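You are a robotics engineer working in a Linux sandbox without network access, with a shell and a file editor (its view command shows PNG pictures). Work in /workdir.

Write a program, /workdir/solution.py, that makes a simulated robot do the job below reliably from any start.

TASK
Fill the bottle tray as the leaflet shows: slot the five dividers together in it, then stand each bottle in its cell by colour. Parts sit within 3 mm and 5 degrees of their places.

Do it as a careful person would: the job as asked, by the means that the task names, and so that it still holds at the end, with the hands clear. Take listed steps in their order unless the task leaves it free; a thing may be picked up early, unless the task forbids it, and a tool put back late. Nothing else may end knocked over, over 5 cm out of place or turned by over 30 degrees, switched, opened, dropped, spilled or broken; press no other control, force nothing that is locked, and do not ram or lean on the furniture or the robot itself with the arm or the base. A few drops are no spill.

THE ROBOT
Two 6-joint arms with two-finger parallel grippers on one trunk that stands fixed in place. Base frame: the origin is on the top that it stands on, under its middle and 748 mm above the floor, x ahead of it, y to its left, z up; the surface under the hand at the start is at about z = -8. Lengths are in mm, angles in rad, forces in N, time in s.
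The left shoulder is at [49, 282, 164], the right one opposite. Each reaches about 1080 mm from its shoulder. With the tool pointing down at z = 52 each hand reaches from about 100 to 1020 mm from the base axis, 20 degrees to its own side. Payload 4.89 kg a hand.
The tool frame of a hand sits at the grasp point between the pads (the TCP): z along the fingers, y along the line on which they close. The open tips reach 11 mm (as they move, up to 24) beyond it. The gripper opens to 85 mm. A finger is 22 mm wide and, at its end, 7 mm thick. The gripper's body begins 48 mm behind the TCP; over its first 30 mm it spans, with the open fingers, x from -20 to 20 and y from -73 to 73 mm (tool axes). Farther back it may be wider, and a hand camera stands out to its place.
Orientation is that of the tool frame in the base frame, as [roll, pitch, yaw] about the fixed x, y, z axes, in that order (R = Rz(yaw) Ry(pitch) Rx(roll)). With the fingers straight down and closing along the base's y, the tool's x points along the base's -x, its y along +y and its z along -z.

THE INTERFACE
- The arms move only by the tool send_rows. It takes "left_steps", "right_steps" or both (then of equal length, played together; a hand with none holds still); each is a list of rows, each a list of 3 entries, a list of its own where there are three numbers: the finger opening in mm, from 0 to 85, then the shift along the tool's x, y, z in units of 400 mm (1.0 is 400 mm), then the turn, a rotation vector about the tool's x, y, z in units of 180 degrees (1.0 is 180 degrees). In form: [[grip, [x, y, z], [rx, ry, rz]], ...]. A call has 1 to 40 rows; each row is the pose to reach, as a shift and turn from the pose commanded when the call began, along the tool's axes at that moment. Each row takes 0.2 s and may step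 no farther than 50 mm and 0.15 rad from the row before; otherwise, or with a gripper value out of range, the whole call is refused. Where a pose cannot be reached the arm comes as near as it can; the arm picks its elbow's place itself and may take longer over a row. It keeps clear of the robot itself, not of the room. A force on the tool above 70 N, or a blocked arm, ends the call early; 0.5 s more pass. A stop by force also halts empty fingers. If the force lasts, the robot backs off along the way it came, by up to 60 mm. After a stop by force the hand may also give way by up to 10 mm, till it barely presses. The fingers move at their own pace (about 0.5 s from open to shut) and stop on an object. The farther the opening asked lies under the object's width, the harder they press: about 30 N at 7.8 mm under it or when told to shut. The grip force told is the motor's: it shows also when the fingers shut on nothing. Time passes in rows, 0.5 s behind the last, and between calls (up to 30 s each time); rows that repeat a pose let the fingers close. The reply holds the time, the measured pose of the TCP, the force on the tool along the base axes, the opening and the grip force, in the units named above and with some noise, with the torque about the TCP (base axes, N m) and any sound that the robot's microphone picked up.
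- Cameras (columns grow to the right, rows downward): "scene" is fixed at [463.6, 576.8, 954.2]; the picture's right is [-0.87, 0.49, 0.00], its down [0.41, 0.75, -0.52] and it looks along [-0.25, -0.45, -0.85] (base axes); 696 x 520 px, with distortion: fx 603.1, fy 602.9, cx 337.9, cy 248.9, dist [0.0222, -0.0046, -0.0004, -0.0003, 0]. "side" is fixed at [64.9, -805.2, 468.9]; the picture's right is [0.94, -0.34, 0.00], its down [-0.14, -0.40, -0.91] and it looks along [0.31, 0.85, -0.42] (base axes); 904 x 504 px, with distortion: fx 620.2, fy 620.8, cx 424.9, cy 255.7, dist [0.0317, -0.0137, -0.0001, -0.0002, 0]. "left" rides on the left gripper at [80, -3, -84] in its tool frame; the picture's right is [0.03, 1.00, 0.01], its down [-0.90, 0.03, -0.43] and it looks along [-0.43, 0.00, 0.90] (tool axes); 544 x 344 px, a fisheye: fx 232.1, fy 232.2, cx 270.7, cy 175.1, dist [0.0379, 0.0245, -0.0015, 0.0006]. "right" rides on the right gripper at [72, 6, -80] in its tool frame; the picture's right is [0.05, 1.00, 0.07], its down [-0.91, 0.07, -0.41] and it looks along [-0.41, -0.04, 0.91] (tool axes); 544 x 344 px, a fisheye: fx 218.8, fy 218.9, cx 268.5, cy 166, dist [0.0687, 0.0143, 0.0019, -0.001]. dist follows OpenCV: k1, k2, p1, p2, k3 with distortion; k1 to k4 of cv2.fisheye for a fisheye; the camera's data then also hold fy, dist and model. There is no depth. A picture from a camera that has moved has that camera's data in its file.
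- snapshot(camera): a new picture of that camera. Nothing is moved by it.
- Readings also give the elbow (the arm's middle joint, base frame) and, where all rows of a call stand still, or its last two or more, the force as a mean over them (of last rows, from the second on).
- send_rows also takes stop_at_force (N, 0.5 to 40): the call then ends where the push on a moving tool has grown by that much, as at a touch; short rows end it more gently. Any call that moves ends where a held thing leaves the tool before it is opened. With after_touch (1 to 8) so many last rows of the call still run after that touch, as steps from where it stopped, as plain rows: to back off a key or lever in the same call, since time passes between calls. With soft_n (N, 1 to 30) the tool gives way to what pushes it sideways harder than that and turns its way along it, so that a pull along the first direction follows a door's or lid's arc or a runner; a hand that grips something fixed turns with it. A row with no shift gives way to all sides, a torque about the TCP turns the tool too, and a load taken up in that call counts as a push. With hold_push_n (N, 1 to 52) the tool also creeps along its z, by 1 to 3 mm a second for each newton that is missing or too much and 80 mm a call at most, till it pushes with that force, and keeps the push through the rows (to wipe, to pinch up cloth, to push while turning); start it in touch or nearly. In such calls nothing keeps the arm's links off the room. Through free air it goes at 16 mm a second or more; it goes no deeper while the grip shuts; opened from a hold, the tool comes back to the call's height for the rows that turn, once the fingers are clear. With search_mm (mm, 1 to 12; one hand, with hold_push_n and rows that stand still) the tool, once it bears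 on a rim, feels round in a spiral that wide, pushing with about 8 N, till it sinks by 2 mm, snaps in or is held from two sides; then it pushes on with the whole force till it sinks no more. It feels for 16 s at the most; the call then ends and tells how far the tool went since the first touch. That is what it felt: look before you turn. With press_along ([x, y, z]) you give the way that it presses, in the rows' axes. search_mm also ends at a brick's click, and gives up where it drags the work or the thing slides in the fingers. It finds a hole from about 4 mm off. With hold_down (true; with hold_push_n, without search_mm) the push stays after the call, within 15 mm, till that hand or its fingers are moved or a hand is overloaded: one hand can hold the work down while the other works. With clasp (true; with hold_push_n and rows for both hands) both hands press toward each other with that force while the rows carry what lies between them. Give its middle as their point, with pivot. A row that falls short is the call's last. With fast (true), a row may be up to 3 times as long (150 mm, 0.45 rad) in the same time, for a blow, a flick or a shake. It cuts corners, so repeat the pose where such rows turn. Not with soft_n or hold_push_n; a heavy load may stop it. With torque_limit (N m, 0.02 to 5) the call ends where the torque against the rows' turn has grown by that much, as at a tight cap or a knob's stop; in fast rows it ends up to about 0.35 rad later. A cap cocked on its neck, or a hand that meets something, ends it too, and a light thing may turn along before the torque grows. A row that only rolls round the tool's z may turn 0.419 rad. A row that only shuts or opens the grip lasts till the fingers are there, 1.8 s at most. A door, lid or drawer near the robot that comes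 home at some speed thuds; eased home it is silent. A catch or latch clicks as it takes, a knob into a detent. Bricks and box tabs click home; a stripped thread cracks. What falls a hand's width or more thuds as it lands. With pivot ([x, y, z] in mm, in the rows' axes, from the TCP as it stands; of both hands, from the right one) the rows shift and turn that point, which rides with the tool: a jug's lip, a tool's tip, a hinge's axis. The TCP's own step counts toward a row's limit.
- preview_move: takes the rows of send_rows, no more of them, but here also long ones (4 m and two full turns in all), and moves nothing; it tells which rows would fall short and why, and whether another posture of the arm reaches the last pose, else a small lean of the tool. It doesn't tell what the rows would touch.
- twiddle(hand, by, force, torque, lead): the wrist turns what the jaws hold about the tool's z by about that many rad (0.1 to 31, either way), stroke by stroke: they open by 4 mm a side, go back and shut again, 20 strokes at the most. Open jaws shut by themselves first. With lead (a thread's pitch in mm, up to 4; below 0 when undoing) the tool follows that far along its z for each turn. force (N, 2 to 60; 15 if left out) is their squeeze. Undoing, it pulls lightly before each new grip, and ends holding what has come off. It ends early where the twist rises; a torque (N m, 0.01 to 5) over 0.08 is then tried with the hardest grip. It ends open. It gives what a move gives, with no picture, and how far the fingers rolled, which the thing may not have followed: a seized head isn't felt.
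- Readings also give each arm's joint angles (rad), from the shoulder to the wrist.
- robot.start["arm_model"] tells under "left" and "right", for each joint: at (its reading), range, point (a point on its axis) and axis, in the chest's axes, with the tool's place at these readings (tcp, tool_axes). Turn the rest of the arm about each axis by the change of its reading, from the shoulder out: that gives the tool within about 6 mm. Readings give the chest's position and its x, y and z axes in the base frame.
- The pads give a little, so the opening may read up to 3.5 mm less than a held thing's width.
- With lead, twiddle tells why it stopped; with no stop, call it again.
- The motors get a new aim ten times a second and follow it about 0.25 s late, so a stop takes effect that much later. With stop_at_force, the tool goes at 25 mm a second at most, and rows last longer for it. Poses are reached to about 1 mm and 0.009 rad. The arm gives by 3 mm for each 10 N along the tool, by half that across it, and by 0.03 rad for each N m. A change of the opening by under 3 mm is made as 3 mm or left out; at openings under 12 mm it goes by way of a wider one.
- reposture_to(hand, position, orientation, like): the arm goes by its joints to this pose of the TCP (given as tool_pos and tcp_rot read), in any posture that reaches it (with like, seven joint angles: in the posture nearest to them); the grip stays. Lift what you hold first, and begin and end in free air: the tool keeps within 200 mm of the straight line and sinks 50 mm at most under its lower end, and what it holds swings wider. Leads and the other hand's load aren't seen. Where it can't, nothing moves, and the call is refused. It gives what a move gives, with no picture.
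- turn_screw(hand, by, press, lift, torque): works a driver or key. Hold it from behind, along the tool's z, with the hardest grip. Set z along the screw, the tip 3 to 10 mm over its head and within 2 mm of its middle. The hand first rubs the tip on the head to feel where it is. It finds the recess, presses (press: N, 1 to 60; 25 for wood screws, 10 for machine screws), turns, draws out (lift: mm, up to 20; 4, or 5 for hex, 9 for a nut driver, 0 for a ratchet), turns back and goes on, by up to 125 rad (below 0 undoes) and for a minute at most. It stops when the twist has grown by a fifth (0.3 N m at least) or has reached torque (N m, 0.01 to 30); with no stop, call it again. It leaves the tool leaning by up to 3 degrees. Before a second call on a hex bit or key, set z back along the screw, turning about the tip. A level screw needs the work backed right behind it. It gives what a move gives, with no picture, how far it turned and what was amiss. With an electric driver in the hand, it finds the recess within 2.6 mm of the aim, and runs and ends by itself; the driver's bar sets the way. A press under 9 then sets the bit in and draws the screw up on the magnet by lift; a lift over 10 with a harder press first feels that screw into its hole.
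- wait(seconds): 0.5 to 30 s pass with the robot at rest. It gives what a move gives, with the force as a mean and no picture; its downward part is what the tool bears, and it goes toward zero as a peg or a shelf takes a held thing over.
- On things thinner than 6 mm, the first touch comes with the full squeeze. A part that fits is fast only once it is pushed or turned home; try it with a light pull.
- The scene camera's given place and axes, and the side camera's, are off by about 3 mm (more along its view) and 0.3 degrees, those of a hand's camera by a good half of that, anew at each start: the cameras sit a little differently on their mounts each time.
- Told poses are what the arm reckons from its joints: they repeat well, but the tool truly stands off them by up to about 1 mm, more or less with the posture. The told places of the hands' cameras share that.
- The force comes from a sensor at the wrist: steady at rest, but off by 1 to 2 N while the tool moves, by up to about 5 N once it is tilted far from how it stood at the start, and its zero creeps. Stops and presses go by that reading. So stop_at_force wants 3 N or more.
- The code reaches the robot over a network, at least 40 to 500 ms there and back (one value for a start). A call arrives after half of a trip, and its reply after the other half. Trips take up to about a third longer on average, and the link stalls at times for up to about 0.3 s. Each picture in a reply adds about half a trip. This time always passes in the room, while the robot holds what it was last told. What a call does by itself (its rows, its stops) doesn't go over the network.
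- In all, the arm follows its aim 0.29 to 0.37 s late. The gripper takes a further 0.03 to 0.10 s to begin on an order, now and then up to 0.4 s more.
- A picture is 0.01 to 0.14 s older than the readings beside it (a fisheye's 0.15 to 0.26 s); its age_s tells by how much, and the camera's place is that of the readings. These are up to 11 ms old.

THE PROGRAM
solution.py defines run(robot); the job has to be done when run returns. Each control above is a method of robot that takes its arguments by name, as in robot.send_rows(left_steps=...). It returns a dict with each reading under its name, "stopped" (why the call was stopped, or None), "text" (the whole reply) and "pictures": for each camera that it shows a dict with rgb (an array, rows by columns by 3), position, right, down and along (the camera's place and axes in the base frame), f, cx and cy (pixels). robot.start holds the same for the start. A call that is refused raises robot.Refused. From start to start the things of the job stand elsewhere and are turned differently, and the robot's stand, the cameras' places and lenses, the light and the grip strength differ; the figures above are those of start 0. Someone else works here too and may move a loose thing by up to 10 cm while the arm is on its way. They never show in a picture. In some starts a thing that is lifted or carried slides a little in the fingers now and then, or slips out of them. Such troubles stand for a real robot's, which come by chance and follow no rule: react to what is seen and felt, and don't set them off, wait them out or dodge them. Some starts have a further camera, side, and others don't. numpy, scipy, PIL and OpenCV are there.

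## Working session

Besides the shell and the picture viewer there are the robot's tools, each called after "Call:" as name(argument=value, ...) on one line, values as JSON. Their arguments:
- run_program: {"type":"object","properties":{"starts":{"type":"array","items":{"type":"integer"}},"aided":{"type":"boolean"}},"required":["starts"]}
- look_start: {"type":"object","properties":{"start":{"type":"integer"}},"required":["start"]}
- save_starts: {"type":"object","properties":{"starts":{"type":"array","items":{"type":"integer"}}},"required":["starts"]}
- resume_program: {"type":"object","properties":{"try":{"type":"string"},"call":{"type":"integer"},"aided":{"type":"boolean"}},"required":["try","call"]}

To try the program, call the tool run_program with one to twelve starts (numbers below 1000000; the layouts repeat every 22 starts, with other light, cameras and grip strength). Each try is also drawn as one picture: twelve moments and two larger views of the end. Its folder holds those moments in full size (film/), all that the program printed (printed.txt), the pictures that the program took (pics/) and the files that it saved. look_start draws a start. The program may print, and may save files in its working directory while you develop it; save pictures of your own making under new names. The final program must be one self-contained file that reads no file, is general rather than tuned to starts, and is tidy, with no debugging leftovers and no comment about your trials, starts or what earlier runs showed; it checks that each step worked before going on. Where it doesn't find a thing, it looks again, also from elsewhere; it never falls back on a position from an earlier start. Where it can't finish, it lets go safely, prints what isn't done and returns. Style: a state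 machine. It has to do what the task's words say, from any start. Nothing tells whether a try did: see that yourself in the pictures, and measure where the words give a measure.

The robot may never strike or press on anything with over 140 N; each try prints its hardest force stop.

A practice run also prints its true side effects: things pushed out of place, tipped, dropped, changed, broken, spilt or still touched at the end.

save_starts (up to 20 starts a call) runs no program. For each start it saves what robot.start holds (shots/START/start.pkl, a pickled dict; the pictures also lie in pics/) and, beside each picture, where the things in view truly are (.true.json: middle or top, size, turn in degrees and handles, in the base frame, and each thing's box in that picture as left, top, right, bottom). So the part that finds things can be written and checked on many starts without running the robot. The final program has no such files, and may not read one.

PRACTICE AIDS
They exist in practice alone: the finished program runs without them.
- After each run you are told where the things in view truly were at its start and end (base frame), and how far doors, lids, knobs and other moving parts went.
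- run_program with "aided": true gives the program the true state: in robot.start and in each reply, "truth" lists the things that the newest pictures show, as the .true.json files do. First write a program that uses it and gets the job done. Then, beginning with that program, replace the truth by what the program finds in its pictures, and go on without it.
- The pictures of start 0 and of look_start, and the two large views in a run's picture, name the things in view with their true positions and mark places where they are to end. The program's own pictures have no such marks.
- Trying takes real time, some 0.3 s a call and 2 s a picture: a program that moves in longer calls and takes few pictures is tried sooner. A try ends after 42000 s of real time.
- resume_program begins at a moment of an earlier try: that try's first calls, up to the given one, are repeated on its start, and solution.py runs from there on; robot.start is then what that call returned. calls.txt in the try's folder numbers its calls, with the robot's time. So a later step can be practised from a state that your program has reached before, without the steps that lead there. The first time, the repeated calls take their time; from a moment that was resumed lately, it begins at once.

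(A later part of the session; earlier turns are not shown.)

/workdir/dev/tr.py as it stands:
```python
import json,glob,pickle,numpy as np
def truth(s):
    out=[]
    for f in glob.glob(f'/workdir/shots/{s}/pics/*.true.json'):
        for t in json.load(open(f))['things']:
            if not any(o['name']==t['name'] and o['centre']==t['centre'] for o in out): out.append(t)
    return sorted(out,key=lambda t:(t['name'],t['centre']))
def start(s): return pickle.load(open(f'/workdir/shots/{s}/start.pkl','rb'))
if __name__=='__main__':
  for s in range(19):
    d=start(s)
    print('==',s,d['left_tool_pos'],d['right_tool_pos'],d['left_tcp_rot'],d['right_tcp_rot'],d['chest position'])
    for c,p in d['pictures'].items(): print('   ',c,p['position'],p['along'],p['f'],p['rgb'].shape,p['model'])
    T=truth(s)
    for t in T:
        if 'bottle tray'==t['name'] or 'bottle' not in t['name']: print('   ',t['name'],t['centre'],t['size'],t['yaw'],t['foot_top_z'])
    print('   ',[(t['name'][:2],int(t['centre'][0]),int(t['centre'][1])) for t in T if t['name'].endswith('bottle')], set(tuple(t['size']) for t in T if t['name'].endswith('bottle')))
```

```bash
cd /workdir; python3 -c "
import cv2,numpy as np
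import sys; sys.path.insert(0,'dev')
from tr import *
for s in [20,21,22,23,31,41,53,63]:
    d=start(s)
    print('==',s,d['left_tool_pos'],d['right_tool_pos'])
    for c,p in d['pictures'].items(): print('   ',c,p['position'],p['along'],p['f'],p['rgb'].shape,p['model'])
    T=truth(s)
    for t in T:
        if 'bottle tray'==t['name'] or 'bottle' not in t['name']: print('   ',t['name'],t['centre'],t['size'],t['yaw'],t['foot_top_z'])
    print('   ',[(t['name'][:2],int(t['centre'][0]),int(t['centre'][1])) for t in T if t['name'].endswith('bottle')])
ims=[cv2.resize(cv2.imread(f'shots/{s}/pics/000_scene.png'),(600,448)) for s in [20,21,22,31,41,63]]
cv2.imwrite('dev/m1.png',np.vstack([np.hstack(ims[i*3:i*3+3]) for i in range(2)]))
"
```

```text
== 20 [557.8, 58.3, 295.1] [590.9, -410.7, 284.0]
    scene [539.7 663.6 738.3] [-0.3345 -0.6373 -0.6942] 691.0 (520, 696, 3) radial
    right [ 506.9 -411.9  369.5] [ 0.3536 -0.0705 -0.9327] 243.3 (344, 544, 3) fisheye
    left [478.7  62.8 379.6] [ 0.4191  0.0487 -0.9066] 252.8 (344, 544, 3) fisheye
    side [ -1.8 785.7 435.6] [ 0.3826 -0.8472 -0.3686] 679.1 (504, 904, 3) radial
    bottle tray [337.0, -18.0, 15.0] [254.0, 110.0, 46.0] -89.0 [-8.0, 38.0]
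    long divider [306.0, 262.0, 27.0] [244.0, 4.0, 54.0] 12.0 [0.0, 54.0]
    short divider [290.0, 332.0, 35.0] [100.0, 4.0, 70.0] -168.0 [0.0, 70.0]
    short divider [298.0, 297.0, 35.0] [100.0, 4.0, 70.0] -167.0 [0.0, 70.0]
    short divider [313.0, 227.0, 35.0] [100.0, 4.0, 70.0] -168.0 [0.0, 70.0]
    short divider [321.0, 192.0, 35.0] [100.0, 4.0, 70.0] -168.0 [0.0, 70.0]
    [('fl', 398, -222), ('fl', 474, -275), ('le', 314, -224), ('le', 476, -178), ('pi', 195, -165), ('pi', 237, -393), ('ri', 293, -308), ('ri', 364, -402), ('si', 215, -320), ('si', 222, -67)]
== 21 [474.7, 10.2, 272.7] [398.0, -395.5, 253.4]
    scene [369.8 708.5 723.3] [-0.0736 -0.7121 -0.6982] 680.5 (520, 696, 3) radial
    right [ 321.2 -401.2  338.1] [ 0.4791 -0.058  -0.8758] 226.4 (344, 544, 3) fisheye
    left [400.4   9.6 353.3] [ 0.3613 -0.0607 -0.9304] 243.1 (344, 544, 3) fisheye
    side [  -8.1 -831.7  499.9] [ 0.3281  0.8407 -0.4307] 645.1 (504, 904, 3) radial
    bottle tray [309.0, 5.0, 16.0] [254.0, 110.0, 46.0] -63.0 [-7.0, 39.0]
    long divider [273.0, 285.0, 28.0] [244.0, 4.0, 54.0] -7.0 [1.0, 55.0]
    short divider [264.0, 214.0, 36.0] [100.0, 4.0, 70.0] -7.0 [1.0, 71.0]
    short divider [269.0, 250.0, 36.0] [100.0, 4.0, 70.0] 173.0 [1.0, 71.0]
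    short divider [278.0, 321.0, 36.0] [100.0, 4.0, 70.0] 173.0 [1.0, 71.0]
    short divider [283.0, 357.0, 36.0] [100.0, 4.0, 70.0] 173.0 [1.0, 71.0]
    [('fl', 447, -320), ('fl', 663, -180), ('le', 270, -234), ('le', 377, -341), ('pi', 370, -230), ('pi', 484, -246), ('ri', 193, -294), ('ri', 297, -321), ('si', 295, -393), ('si', 463, -140)]
== 22 [504.1, 327.5, 333.2] [527.1, -191.8, 319.6]
    scene [ 110.4 -718.2  661.5] [ 0.2385  0.7221 -0.6494] 601.1 (520, 696, 3) radial
    right [ 443.3 -190.4  402.7] [ 0.4867  0.0178 -0.8733] 248.2 (344, 544, 3) fisheye
    left [425.5 325.8 416.3] [ 0.4554 -0.0145 -0.8901] 234.1 (344, 544, 3) fisheye
    side [401.3 939.3 344.1] [-0.2385 -0.9403 -0.2428] 704.2 (504, 904, 3) radial
    bottle tray [342.0, 88.0, 23.0] [254.0, 110.0, 46.0] -79.0 [0.0, 46.0]
    long divider [262.0, 390.0, 35.0] [244.0, 4.0, 54.0] 32.0 [8.0, 62.0]
    short divider [228.0, 454.0, 43.0] [100.0, 4.0, 70.0] -147.0 [8.0, 78.0]
    short divider [247.0, 423.0, 43.0] [100.0, 4.0, 70.0] -147.0 [8.0, 78.0]
    short divider [287.0, 363.0, 43.0] [100.0, 4.0, 70.0] -147.0 [8.0, 78.0]
    short divider [306.0, 333.0, 43.0] [100.0, 4.0, 70.0] -147.0 [8.0, 78.0]
    [('fl', 186, -134), ('fl', 322, -357), ('le', 231, -98), ('le', 339, -94), ('pi', 116, 30), ('pi', 189, -355), ('ri', 366, -156), ('ri', 515, -182), ('si', 392, -227), ('si', 476, -32)]
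== 23 [634.3, 375.5, 308.2] [528.8, -188.3, 278.7]
    scene [172.9 799.3 733.4] [ 0.1817 -0.6577 -0.731 ] 553.5 (520, 696, 3) radial
    right [ 448.1 -187.9  358. ] [ 0.488  -0.0503 -0.8713] 246.4 (344, 544, 3) fisheye
    left [553.4 377.7 393.9] [ 0.4094  0.0437 -0.9113] 254.2 (344, 544, 3) fisheye
    side [ -38.7 -692.4  471.2] [ 0.3939  0.8257 -0.4037] 652.1 (504, 904, 3) radial
    bottle tray [231.0, 122.0, 16.0] [254.0, 110.0, 46.0] -46.0 [-7.0, 39.0]
    long divider [300.0, 412.0, 28.0] [244.0, 4.0, 54.0] -26.0 [1.0, 55.0]
    short divider [269.0, 347.0, 36.0] [100.0, 4.0, 70.0] 154.0 [1.0, 71.0]
    short divider [285.0, 380.0, 36.0] [100.0, 4.0, 70.0] 154.0 [1.0, 71.0]
    short divider [316.0, 445.0, 36.0] [100.0, 4.0, 70.0] 154.0 [1.0, 71.0]
    short divider [331.0, 477.0, 36.0] [100.0, 4.0, 70.0] 154.0 [1.0, 71.0]
    [('fl', 375, -194), ('fl', 485, -180), ('le', 256, -180), ('le', 458, -52), ('pi', 177, -281), ('pi', 314, -289), ('ri', 303, -33), ('ri', 429, -129), ('si', 222, -133), ('si', 451, -279)]
== 31 [207.9, 918.9, 266.5] [473.2, 37.7, 272.8]
    scene [-160.9 1685.8  858.8] [ 0.3394 -0.6204 -0.707 ] 625.2 (520, 696, 3) radial
    right [399.9  43.3 353.6] [ 0.4776  0.0555 -0.8768] 230.2 (344, 544, 3) fisheye
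    left [126.8 914.3 348. ] [ 0.4051 -0.0145 -0.9142] 252.7 (344, 544, 3) fisheye
    side [-715.4 1978.7  427.4] [ 0.6791 -0.707  -0.1974] 697.3 (504, 904, 3) radial
    bottle tray [298.0, 1070.0, 20.0] [254.0, 110.0, 46.0] 45.0 [-3.0, 43.0]
    long divider [320.0, 1359.0, 32.0] [244.0, 4.0, 54.0] 1.0 [5.0, 59.0]
    short divider [318.0, 1431.0, 40.0] [100.0, 4.0, 70.0] -179.0 [5.0, 75.0]
    short divider [319.0, 1395.0, 40.0] [100.0, 4.0, 70.0] 2.0 [5.0, 75.0]
    short divider [320.0, 1323.0, 40.0] [100.0, 4.0, 70.0] -179.0 [5.0, 75.0]
    short divider [321.0, 1287.0, 40.0] [100.0, 4.0, 70.0] -179.0 [5.0, 75.0]
    [('fl', 123, 945), ('fl', 185, 850), ('le', 271, 762), ('le', 304, 930), ('pi', 68, 846), ('pi', 380, 839), ('ri', 160, 676), ('ri', 217, 923), ('si', 252, 684), ('si', 433, 888)]
== 41 [515.1, 222.8, 335.4] [653.5, -281.8, 272.2]
    scene [350.1 896.2 697.7] [-0.1834 -0.7886 -0.5869] 703.0 (520, 696, 3) radial
    right [ 576.2 -284.8  351.9] [ 0.4917 -0.0499 -0.8693] 252.5 (344, 544, 3) fisheye
    left [435.7 217.7 422. ] [ 0.4474 -0.0553 -0.8926] 247.3 (344, 544, 3) fisheye
    side [  97.6 -919.6  499.9] [ 0.1732  0.9096 -0.3777] 619.3 (504, 904, 3) radial
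    bottle tray [207.0, 91.0, 19.0] [254.0, 110.0, 46.0] -87.0 [-4.0, 42.0]
    long divider [240.0, 369.0, 31.0] [244.0, 4.0, 54.0] 33.0 [4.0, 58.0]
    short divider [201.0, 429.0, 39.0] [100.0, 4.0, 70.0] -147.0 [4.0, 74.0]
    short divider [220.0, 399.0, 39.0] [100.0, 4.0, 70.0] -147.0 [4.0, 74.0]
    short divider [259.0, 338.0, 39.0] [100.0, 4.0, 70.0] -147.0 [4.0, 74.0]
    short divider [278.0, 308.0, 39.0] [100.0, 4.0, 70.0] -147.0 [4.0, 74.0]
    [('fl', 336, -77), ('fl', 397, -158), ('le', 66, -120), ('le', 275, -245), ('pi', 223, -290), ('pi', 255, -146), ('ri', 342, -334), ('ri', 436, -222), ('si', 339, -184), ('si', 362, 34)]
== 53 [207.3, 922.1, 282.2] [468.1, 77.9, 353.4]
    scene [-472.   -36.7  769.5] [ 0.4861  0.7492 -0.4499] 712.0 (520, 696, 3) radial
    right [386.1  77.1 433.5] [ 0.3981  0.0192 -0.9172] 237.0 (344, 544, 3) fisheye
    left [125.5 924.  366.5] [ 0.4088  0.0608 -0.9106] 251.4 (344, 544, 3) fisheye
    side [-638.4 1989.4  638.2] [ 0.6187 -0.7142 -0.3272] 690.4 (504, 904, 3) radial
    bottle tray [298.0, 1070.0, 18.0] [254.0, 110.0, 46.0] 45.0 [-5.0, 41.0]
    long divider [320.0, 1359.0, 30.0] [244.0, 4.0, 54.0] 1.0 [3.0, 57.0]
    short divider [318.0, 1431.0, 38.0] [100.0, 4.0, 70.0] -179.0 [3.0, 73.0]
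    short divider [319.0, 1395.0, 38.0] [100.0, 4.0, 70.0] 2.0 [3.0, 73.0]
    short divider [320.0, 1323.0, 38.0] [100.0, 4.0, 70.0] -179.0 [3.0, 73.0]
    short divider [321.0, 1287.0, 38.0] [100.0, 4.0, 70.0] -179.0 [3.0, 73.0]
    [('fl', 123, 945), ('fl', 185, 850), ('le', 271, 762), ('le', 304, 930), ('pi', 68, 846), ('pi', 380, 839), ('ri', 160, 676), ('ri', 217, 923), ('si', 252, 684), ('si', 433, 888)]
== 63 [611.4, 201.2, 319.5] [653.1, -281.9, 271.9]
    scene [-655.7 1017.3 1349. ] [ 0.4766 -0.5824 -0.6586] 704.9 (520, 696, 3) radial
    right [ 578.  -285.1  352.1] [ 0.4896 -0.0247 -0.8716] 235.6 (344, 544, 3) fisheye
    left [530.7 203.1 401.8] [ 0.4658  0.0658 -0.8824] 231.3 (344, 544, 3) fisheye
    side [ 229.1 1027.2  336.3] [ 0.0338 -0.9772 -0.2095] 690.4 (504, 904, 3) radial
    bottle tray [207.0, 91.0, 14.0] [254.0, 110.0, 46.0] -87.0 [-9.0, 37.0]
    long divider [240.0, 369.0, 26.0] [244.0, 4.0, 54.0] 33.0 [-1.0, 53.0]
    short divider [201.0, 429.0, 34.0] [100.0, 4.0, 70.0] -147.0 [-1.0, 69.0]
    short divider [220.0, 399.0, 34.0] [100.0, 4.0, 70.0] -147.0 [-1.0, 69.0]
    short divider [259.0, 338.0, 34.0] [100.0, 4.0, 70.0] -147.0 [-1.0, 69.0]
    short divider [278.0, 308.0, 34.0] [100.0, 4.0, 70.0] -147.0 [-1.0, 69.0]
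    [('fl', 336, -77), ('fl', 397, -158), ('le', 66, -120), ('le', 275, -245), ('pi', 223, -290), ('pi', 255, -146), ('ri', 342, -334), ('ri', 436, -222), ('si', 339, -184), ('si', 362, 34)]
```

View /workdir/dev/m1.png

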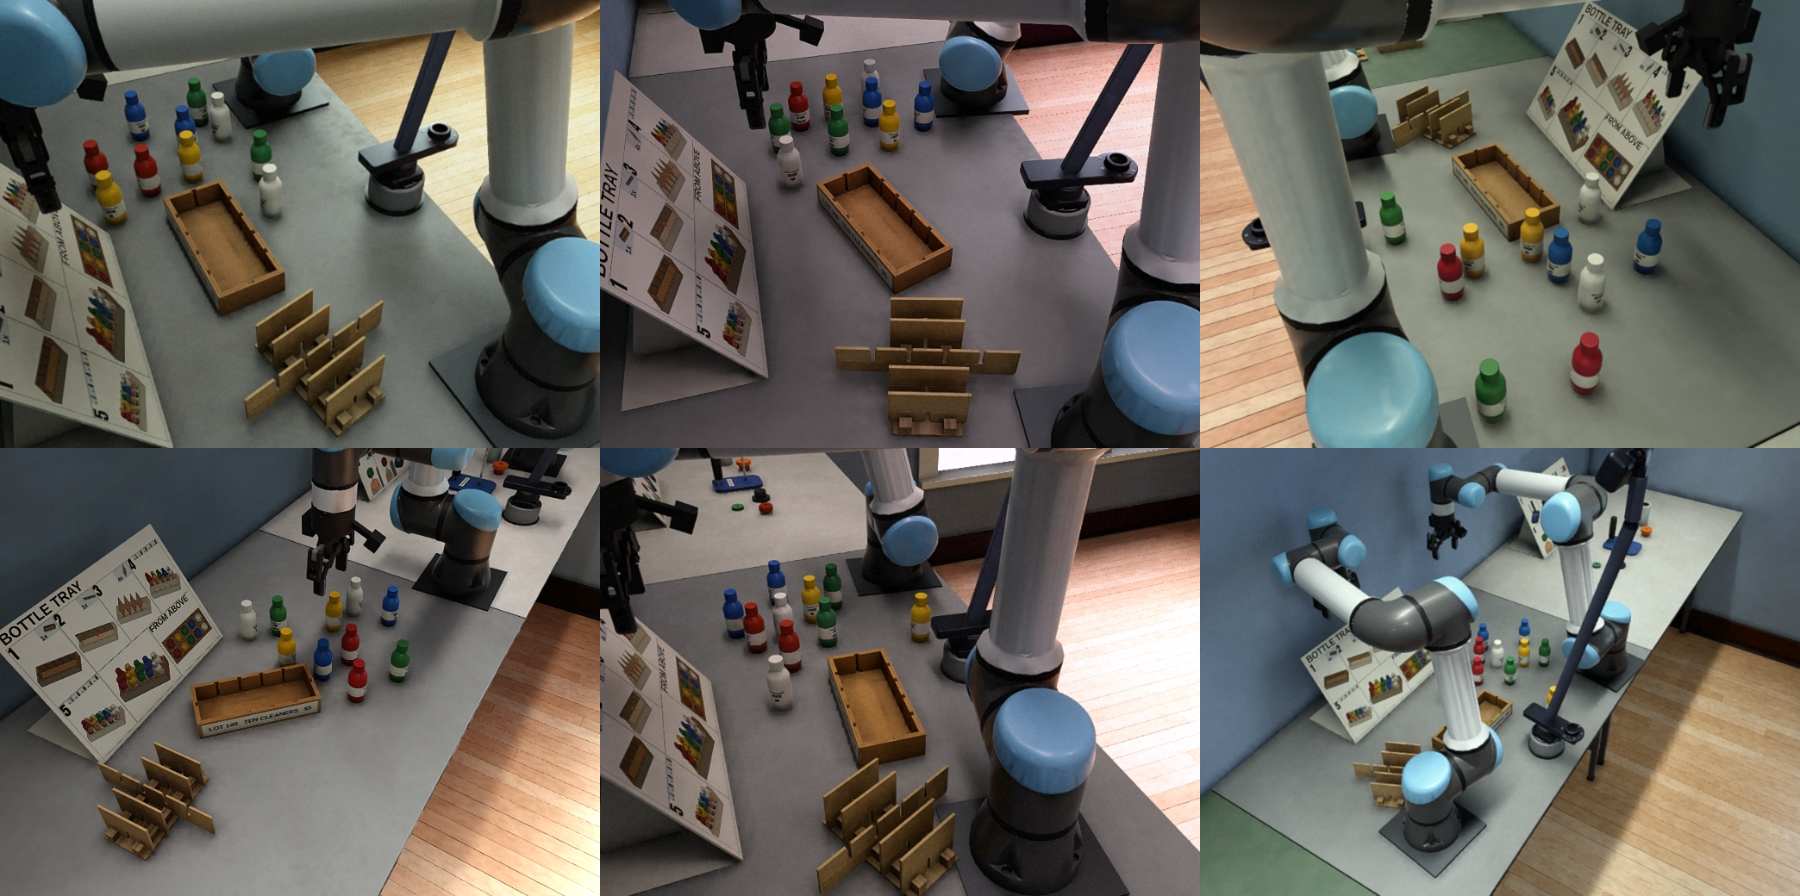

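View /workdir/runs/003_start8/pics/000_scene.png

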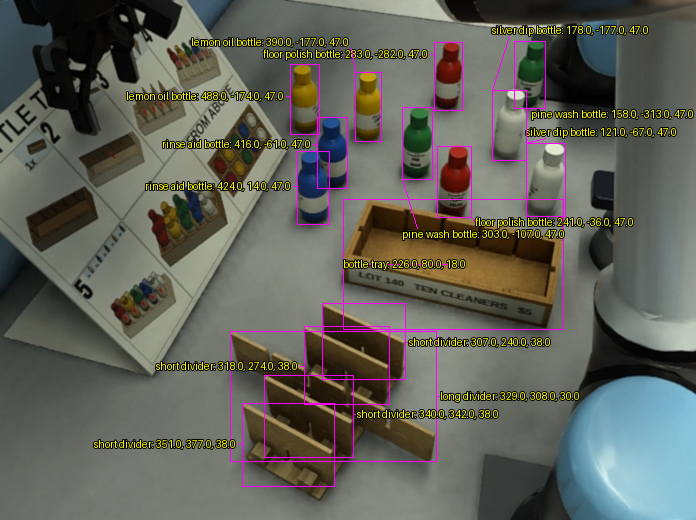

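```bash
cd /workdir; cat > dev/lib0.py <<'E'
import numpy as np, cv2, pickle, time
from scipy.spatial.transform import Rotation as Rot

def down(yaw, tilt=0.0):
    """tool x along the heading yaw, fingers down; tilt about the tool's y"""
    c, s = np.cos(yaw), np.sin(yaw)
    R = np.array([[c, s, 0], [s, -c, 0], [0, 0, -1.0]])
    return R @ Rot.from_rotvec([0, tilt, 0]).as_matrix()

class Bot:
    def __init__(s, robot):
        s.r = robot; s.last = robot.start; s.grip = {h: min(85.0, robot.start[h+'_grip_width']) for h in ('left','right')}; s.shots = []
    def pose(s, h):
        return np.array(s.last[h + '_tool_pos'], float), Rot.from_euler('xyz', s.last[h + '_tcp_rot']).as_matrix()
    def move(s, h, p=None, R=None, grip=None, step=40, hold=0, **kw):
        p0, R0 = s.pose(h)
        p = p0 if p is None else np.array(p, float); R = R0 if R is None else R
        if grip is not None: s.grip[h] = grip
        d = R0.T @ (p - p0); w = Rot.from_matrix(R0.T @ R).as_rotvec()
        n = max(1, int(np.ceil(max(np.linalg.norm(d) / step, np.linalg.norm(w) / 0.13))))
        rows = [[s.grip[h], list(d * k / n / 400), list(w * k / n / np.pi)] for k in range(1, n + 1)]
        rows += [rows[-1]] * hold
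        rep = s.r.send_rows(**{h + '_steps': rows}, **kw)
        s.last = {**s.last, **rep}
        print('move', h, np.round(p, 1), '->', rep[h + '_tool_pos'], rep[h + '_tcp_rot'], 'F', rep[h + '_wrist_force'], 'g', rep[h + '_grip_width'], rep[h + '_grip_force'], 'q', rep[h + '_joint angles'], rep['stopped'], 't', rep['time_s'])
        return rep
    def snap(s, cam, tag=''):
        rep = s.r.snapshot(camera=cam)
        s.shots.append(dict(tag=tag, cam=cam, pic=rep['pictures'][cam], state={k: v for k, v in s.last.items() if k != 'pictures'}, truth=rep.get('truth')))
        return rep
    def save(s):
        pickle.dump(s.shots, open('shots.pkl', 'wb'))
E
cat dev/lib0.py > solution.py; cat >> solution.py <<'E'

def run(robot):
    b = Bot(robot)
    print([a for a in dir(robot) if not a.startswith('_')])
    try:
        h = 'left'
        rep = b.move(h, [420, 150, 300], down(np.pi))
        print(rep['text']); print(rep.keys(), rep['pictures'].keys())
        rep = b.move(h, [420, 150, 260], down(np.pi, -0.55))
        rep = b.snap(h, 'leaflet'); print(rep['text']); print(rep.keys())
        b.move(h, [480, 60, 170], down(np.pi, -0.55)); b.snap(h, 'leaflet')
        b.move(h, [520, 200, 270], down(np.pi, -0.55)); b.snap(h, 'leaflet')
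        b.move(h, [520, 60, 270], down(np.pi, -0.55)); b.snap(h, 'leaflet')
        ty = np.radians(-79); c = np.array([342, 88, 0.]); u = np.array([np.cos(ty), np.sin(ty), 0])
        b.move(h, c + [0, 0, 220], down(ty - np.pi / 2)); b.snap(h, 'tray')
        b.move(h, c + [0, 0, 110], down(ty - np.pi / 2)); b.snap(h, 'tray')
        b.move(h, c - 70 * u + [0, 0, 60], down(ty - np.pi / 2)); b.snap(h, 'tray')
        b.move(h, c - 70 * u + [0, 0, 60], down(ty - np.pi)); b.snap(h, 'tray')
        b.move(h, c + [0, 0, 110], down(ty - np.pi)); b.snap(h, 'tray')
        print(robot.preview_move(left_steps=[[85, [0, 0, -0.3], [0, 0, 0]], [85, [1.5, 0, -0.3], [0, 0, 0]]]))
        ry = np.radians(32); c = np.array([262, 390, 0.])
        b.move(h, [340, 300, 200], down(ty - np.pi))
        b.move(h, c + [30, 0, 200], down(ry)); b.snap(h, 'rack')
        b.move(h, c + [0, 0, 120], down(ry)); b.snap(h, 'rack'); b.snap('scene'); b.snap('side')
        rep = b.move(h, [228, 454, 120], down(ry)); b.snap(h, 'rack'); print(rep['text'])
        b.move(h, [330, 330, 120], down(ry)); 
        b.move(h, [320, 310, 100], down(ry - np.pi / 2, -0.4)); b.snap(h, 'rack')
    finally:
        b.save()
E
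```

```text
(no output)
```

Call:
run_program(starts=[0], aided=true)

```text
start 0: the program ran to its end; ended at 35 s after 32 calls; force stops 0; side effects: none; picture: runs/004_start0/film.png
truly, at the start (base frame, mm): bottle tray middle [342.0, 88.0, 15.0], turned -79.0 degrees; long divider middle [262.0, 390.0, 27.0], turned 32.0 degrees; short divider middle [228.0, 454.0, 35.0], turned -147.0 degrees; short divider middle [247.0, 423.0, 35.0], turned -147.0 degrees; short divider middle [287.0, 363.0, 35.0], turned -147.0 degrees; short divider middle [306.0, 333.0, 35.0], turned -147.0 degrees; floor polish bottle middle [186.0, -134.0, 44.0], turned -2.0 degrees; floor polish bottle middle [322.0, -357.0, 44.0], turned -33.0 degrees; lemon oil bottle middle [231.0, -98.0, 44.0], turned 43.0 degrees; lemon oil bottle middle [339.0, -94.0, 44.0], turned -134.0 degrees; pine wash bottle middle [116.0, 30.0, 44.0], turned -14.0 degrees; pine wash bottle middle [189.0, -355.0, 44.0], turned -32.0 degrees; rinse aid bottle middle [366.0, -156.0, 44.0], turned 24.0 degrees; rinse aid bottle middle [515.0, -182.0, 44.0], turned 11.0 degrees; silver dip bottle middle [392.0, -227.0, 44.0], turned 101.0 degrees; silver dip bottle middle [476.0, -32.0, 44.0], turned 4.0 degrees
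truly, at the end (base frame, mm): bottle tray middle [342.0, 88.0, 15.0], turned -79.0 degrees; long divider middle [262.0, 390.0, 27.0], turned 32.0 degrees; short divider middle [228.0, 454.0, 35.0], turned -147.0 degrees; short divider middle [247.0, 423.0, 35.0], turned -147.0 degrees; short divider middle [287.0, 363.0, 35.0], turned -147.0 degrees; short divider middle [306.0, 333.0, 35.0], turned -147.0 degrees; floor polish bottle middle [186.0, -134.0, 44.0], turned -2.0 degrees; floor polish bottle middle [322.0, -357.0, 44.0], turned -33.0 degrees; lemon oil bottle middle [231.0, -98.0, 44.0], turned 43.0 degrees; lemon oil bottle middle [339.0, -94.0, 44.0], turned -134.0 degrees; pine wash bottle middle [116.0, 30.0, 44.0], turned -14.0 degrees; pine wash bottle middle [189.0, -355.0, 44.0], turned -32.0 degrees; rinse aid bottle middle [366.0, -156.0, 44.0], turned 24.0 degrees; rinse aid bottle middle [515.0, -182.0, 44.0], turned 11.0 degrees; silver dip bottle middle [392.0, -227.0, 44.0], turned 101.0 degrees; silver dip bottle middle [476.0, -32.0, 44.0], turned 4.0 degrees
 bottle', 'centre': [366.0, -156.0, 44.0], 'size': [40.0, 40.0, 104.0], 'yaw': 24.0, 'tilt': 0, 'foot_top_z': [-8.0, 96.0]}, {'name': 'rinse aid bottle', 'centre': [515.0, -182.0, 44.0], 'size': [40.0, 40.0, 104.0], 'yaw': 11.0, 'tilt': 0, 'foot_top_z': [-8.0, 96.0]}, {'name': 'silver dip bottle', 'centre': [392.0, -227.0, 44.0], 'size': [40.0, 40.0, 104.0], 'yaw': 101.0, 'tilt': 0, 'foot_top_z': [-8.0, 96.0]}, {'name': 'silver dip bottle', 'centre': [476.0, -32.0, 44.0], 'size': [40.0, 40.0, 104.0], 'yaw': 4.0, 'tilt': 0, 'foot_top_z': [-8.0, 96.0]}], 'pictures': {}}
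move left [340. 300. 200.] -> [339.3, 300.7, 200.2] [-3.142, 0.003, 1.763] F [0.1, -0.2, -0.1] g 85.0 0.1 q [-0.056, -0.515, 0.0, 2.321, 1.808, 1.567, -1.436] None t 24.6
move left [292. 390. 200.] -> [292.3, 390.0, 199.4] [-3.14, 0.004, 0.56] F [0.2, 0.1, 0.1] g 85.0 0.1 q [-0.48, -0.777, 0.0, 2.412, 1.63, 1.571, -3.061] None t 27.5
move left [262. 390. 120.] -> [283.5, 387.3, 173.7] [-3.135, -0.003, 0.56] F [0.2, -0.1, 0.3] g 85.0 0.1 q [-0.482, -0.81, 0.0, 2.487, 1.681, 1.578, -3.063] None t 29.1
move left [228. 454. 120.] -> [281.8, 388.0, 171.9] [-3.137, -0.004, 0.569] F [-0.2, -0.3, -0.1] g 85.0 0.0 q [-0.489, -0.817, 0.0, 2.494, 1.681, 1.578, -3.061] None t 31.3
time_s: 31.3
left_tool_pos: [281.8, 388.0, 171.9]
left_tcp_rot: [-3.137, -0.004, 0.569]
left_wrist_force: [-0.2, -0.3, -0.1]
left_ft_torque: [0.05, 0.0, 0.01]
left_grip_width: 85.0
left_grip_force: 0.0
left_joint angles: [-0.489, -0.817, 0.0, 2.494, 1.681, 1.578, -3.061]
left_elbow: [-209.9, 267.9, 455.0]
left hand out of reach, approached as far as the arm can: row 1 (row 1: joint 6 at its end (1 is at the shoulder); short by 32.0 mm and 0.0 rad)
right_tool_pos: [514.5, -223.6, 313.3]
right_tcp_rot: [-3.142, 0.0, -3.141]
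right_wrist_force: [-0.1, 0.1, 0.2]
right_ft_torque: [0.0, -0.01, 0.0]
right_grip_width: 85.0
right_grip_force: 0.0
right_joint angles: [0.134, -0.033, 0.0, 1.689, 1.656, 1.571, 0.134]
right_elbow: [45.0, -415.1, 589.1]
left joints allow a turn about the tool's z of: [0.0, -6.109]
chest position: [-0.1, -0.1, 163.9]
chest axes: [[1.0, 0.0, 0.0], [0.0, 1.0, 0.0], [0.0, 0.0, 1.0]]
move left [330. 330. 120.] -> [329.4, 330.1, 119.4] [-3.132, -0.002, 0.56] F [-0.1, 0.3, 0.0] g 85.0 0.1 q [-0.161, -0.48, 0.0, 2.525, 2.042, 1.58, -2.742] None t 33.1
move left [320. 310. 100.] -> [327.4, 324.7, 114.1] [-3.077, 0.091, 0.178] F [0.4, 0.5, -0.4] g 85.0 0.2 q [-0.094, -0.387, 0.0, 2.473, 1.99, 1.628, -3.058] None t 34.8
```

```bash
cd /workdir; ls runs/004_start0 runs/004_start0/pics; cut -c1-420 runs/004_start0/printed.txt | head -60; cat runs/004_start0/calls.txt | head -5
```

```text
runs/004_start0:
calls.txt
film
film.png
pics
printed.txt
shots.pkl
solution.py

runs/004_start0/pics:
000_left.json
000_left.png
000_right.json
000_right.png
000_scene.json
000_scene.png
000_side.json
000_side.png
003_left.json
003_left.png
006_left.json
006_left.png
008_left.json
008_left.png
010_left.json
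010_left.png
013_left.json
013_left.png
015_left.json
015_left.png
017_left.json
017_left.png
020_left.json
020_left.png
022_left.json
022_left.png
027_left.json
027_left.png
029_left.json
029_left.png
030_scene.json
030_scene.png
031_side.json
031_side.png
033_left.json
033_left.png
037_left.json
037_left.png
['Refused', 'start']
move left [420. 150. 300.] -> [419.7, 150.0, 299.8] [3.14, 0.004, 3.14] F [-0.3, -0.3, 0.0] g 85.0 0.1 q [0.344, -0.143, 0.0, 1.824, 1.682, 1.574, 0.34] None t 2.0
time_s: 2.0
left_tool_pos: [419.7, 150.0, 299.8]
left_tcp_rot: [3.14, 0.004, 3.14]
left_wrist_force: [-0.3, -0.3, 0.0]
left_ft_torque: [0.03, -0.02, 0.01]
left_grip_width: 85.0
left_grip_force: 0.1
left_joint angles: [0.344, -0.143, 0.0, 1.824, 1.682, 1.574, 0.34]
left_elbow: [1.0, 434.1, 584.9]
right_tool_pos: [514.6, -223.7, 313.2]
right_tcp_rot: [-3.142, 0.0, -3.141]
right_wrist_force: [-0.1, 0.0, 0.3]
right_ft_torque: [0.0, -0.01, 0.0]
right_grip_width: 85.0
right_grip_force: 0.0
right_joint angles: [0.134, -0.033, 0.0, 1.689, 1.656, 1.571, 0.134]
right_elbow: [45.0, -415.1, 589.1]
left joints allow a turn about the tool's z of: [3.316, -2.618]
chest position: [-0.1, -0.1, 163.9]
chest axes: [[1.0, 0.0001, 0.0], [-0.0001, 1.0, 0.0], [0.0, 0.0, 1.0]]
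dict_keys(['stopped', 'text', 'time_s', 'left_tool_pos', 'left_tcp_rot', 'left_wrist_force', 'left_ft_torque', 'left_grip_width', 'left_grip_force', 'left_joint angles', 'left_elbow', 'right_tool_pos', 'right_tcp_rot', 'right_wrist_force', 'right_ft_torque', 'right_grip_width', 'right_grip_force', 'right_joint angles', 'right_elbow', "left joints allow a turn about the tool's z of", 'chest position', 'chest axes', 't
move left [420. 150. 260.] -> [420.1, 149.9, 260.0] [-3.14, 0.546, -3.138] F [-0.4, -0.9, 0.5] g 85.0 0.0 q [0.471, -0.279, 0.0, 2.251, 2.47, 1.808, 0.414] None t 4.0
taken
dict_keys(['stopped', 'text', 'taken', 'truth', 'pictures'])
move left [480.  60. 170.] -> [479.5, 60.3, 170.2] [3.141, 0.545, -3.14] F [-0.5, -0.9, 0.4] g 85.0 0.0 q [0.593, 0.133, 0.0, 2.14, 2.737, 1.868, 0.525] None t 6.0
move left [520. 200. 270.] -> [520.4, 199.8, 270.0] [3.14, 0.552, 3.14] F [-1.0, -1.4, -0.4] g 85.0 0.1 q [0.241, -0.161, 0.0, 2.147, 2.525, 1.696, 0.204] None t 8.2
move left [520.  60. 270.] -> [519.5, 60.0, 270.2] [3.136, 0.551, 3.14] F [-0.5, -0.8, 0.3] g 85.0 0.1 q [0.55, 0.059, 0.0, 1.927, 2.466, 1.852, 0.48] None t 10.2
move left [342.  88. 220.] -> [342.4, 88.0, 220.0] [-3.137, 0.004, -2.95] F [0.0, 0.4, 0.3] g 85.0 0.1 q [0.553, -0.14, 0.0, 2.03, 1.897, 1.569, 0.744] None t 12.6
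move left [342.  88. 110.] -> [341.9, 88.0, 110.2] [-3.138, -0.001, -2.951] F [0.0, -0.4, 0.1] g 85.0 0.1 q [0.552, 0.003, 0.0, 2.217, 2.22, 1.567, 0.742] None t 14.4
move left [328.6 156.7  60. ] -> [328.6, 156.7, 60.4] [-3.136, -0.001, -2.951] F [-0.1, -0.3, -0.4] g 85.0 0.0 q [0.408, -0.04, 0.0, 2.429, 2.391, 1.566, 0.599] None t 16.2
move left [328.6 156.7  60. ] -> [328.4, 156.2, 58.8] [-3.14, -0.004, 1.761] F [-0.4, -0.2, -0.1] g 85.0 0.0 q [0.415, -0.033, 0.0, 2.428, 2.391, 1.573, -0.965] None t 20.0
move left [342.  88. 110.] -> [342.3, 88.0, 110.0] [3.142, -0.005, 1.763] F [-0.1, 0.1, -0.5] g 85.0 0.1 q [0.557, 0.007, 0.0, 2.211, 2.215, 1.574, -0.824] None t 21.8
{'stopped': None, 'text': 'every row is in reach', 'every row is in reach': '', 'truth': [{'name': 'bottle tray', 'centre': [342.0, 88.0, 15.0], 'size': [254.0, 110.0, 46.0], 'yaw': -79.0, 'tilt': 0, 'foot_top_z': [-8.0, 38.0]}, {'name': 'long divider', 'centre': [262.0, 390.0, 27.0], 'size': [244.0, 4.0, 54.0], 'yaw': 32.0, 'tilt': 0, 'foot_top_z': [0.0, 54.0]}, {'name': 'short divider', 'centre': [228.0, 454.0, 35.
move left [340. 300. 200.] -> [339.3, 300.7, 200.2] [-3.142, 0.003, 1.763] F [0.1, -0.2, -0.1] g 85.0 0.1 q [-0.056, -0.515, 0.0, 2.321, 1.808, 1.567, -1.436] None t 24.6
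move left [292. 390. 200.] -> [292.3, 390.0, 199.4] [-3.14, 0.004, 0.56] F [0.2, 0.1, 0.1] g 85.0 0.1 q [-0.48, -0.777, 0.0, 2.412, 1.63, 1.571, -3.061] None t 27.5
move left [262. 390. 120.] -> [283.5, 387.3, 173.7] [-3.135, -0.003, 0.56] F [0.2, -0.1, 0.3] g 85.0 0.1 q [-0.482, -0.81, 0.0, 2.487, 1.681, 1.578, -3.063] None t 29.1
move left [228. 454. 120.] -> [281.8, 388.0, 171.9] [-3.137, -0.004, 0.569] F [-0.2, -0.3, -0.1] g 85.0 0.0 q [-0.489, -0.817, 0.0, 2.494, 1.681, 1.578, -3.061] None t 31.3
time_s: 31.3
left_tool_pos: [281.8, 388.0, 171.9]
left_tcp_rot: [-3.137, -0.004, 0.569]
left_wrist_force: [-0.2, -0.3, -0.1]
left_ft_torque: [0.05, 0.0, 0.01]
left_grip_width: 85.0
left_grip_force: 0.0
left_joint angles: [-0.489, -0.817, 0.0, 2.494, 1.681, 1.578, -3.061]
left_elbow: [-209.9, 267.9, 455.0]
left hand out of reach, approached as far as the arm can: row 1 (row 1: joint 6 at its end (1 is at the shoulder); short by 32.0 mm and 0.0 rad)
right_tool_pos: [514.5, -223.6, 313.3]
right_tcp_rot: [-3.142, 0.0, -3.141]
right_wrist_force: [-0.1, 0.1, 0.2]
right_ft_torque: [0.0, -0.01, 0.0]
right_grip_width: 85.0
right_grip_force: 0.0
right_joint angles: [0.134, -0.033, 0.0, 1.689, 1.656, 1.571, 0.134]
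right_elbow: [45.0, -415.1, 589.1]
left joints allow a turn about the tool's z of: [0.0, -6.109]
chest position: [-0.1, -0.1, 163.9]
chest axes: [[1.0, 0.0, 0.0], [0.0, 1.0, 0.0], [0.0, 0.0, 1.0]]
1 2.0 s send_rows
2 4.0 s send_rows
3 4.2 s snapshot
4 6.0 s send_rows
5 6.2 s snapshot
```

```bash
cd /workdir; cat > dev/mont.py <<'E'
import cv2,numpy as np,sys
def mont(ims,cols=2,scale=1.0,out='/workdir/dev/m1.png'):
    ims=[cv2.imread(i) if isinstance(i,str) else i for i in ims]
    ims=[cv2.resize(i,None,fx=scale,fy=scale,interpolation=cv2.INTER_CUBIC if scale>1 else cv2.INTER_AREA) for i in ims]
    ims=[i if i.ndim==3 else cv2.cvtColor(i,cv2.COLOR_GRAY2BGR) for i in ims]
    H=max(i.shape[0] for i in ims);W=max(i.shape[1] for i in ims)
    rows=(len(ims)+cols-1)//cols
    M=np.zeros((H*rows,W*cols,3),np.uint8)
    for k,i in enumerate(ims): M[k//cols*H:k//cols*H+i.shape[0],k%cols*W:k%cols*W+i.shape[1]]=i
    cv2.imwrite(out,M)
if __name__=='__main__':
    mont(sys.argv[3:],int(sys.argv[1]),float(sys.argv[2]))
E
cd runs/004_start0/pics; python3 -c "
import sys;sys.path.insert(0,'/workdir/dev')
from mont import *
mont([cv2.imread(f)[::-1,::-1].copy() for f in ['003_left.png','006_left.png','008_left.png','010_left.png']],2,1.7)
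mont([cv2.imread(f)[::-1,::-1].copy() for f in ['015_left.png','017_left.png','020_left.png','037_left.png']],2,1.7,'/workdir/dev/m2.png')
"
```

```text
(no output)
```

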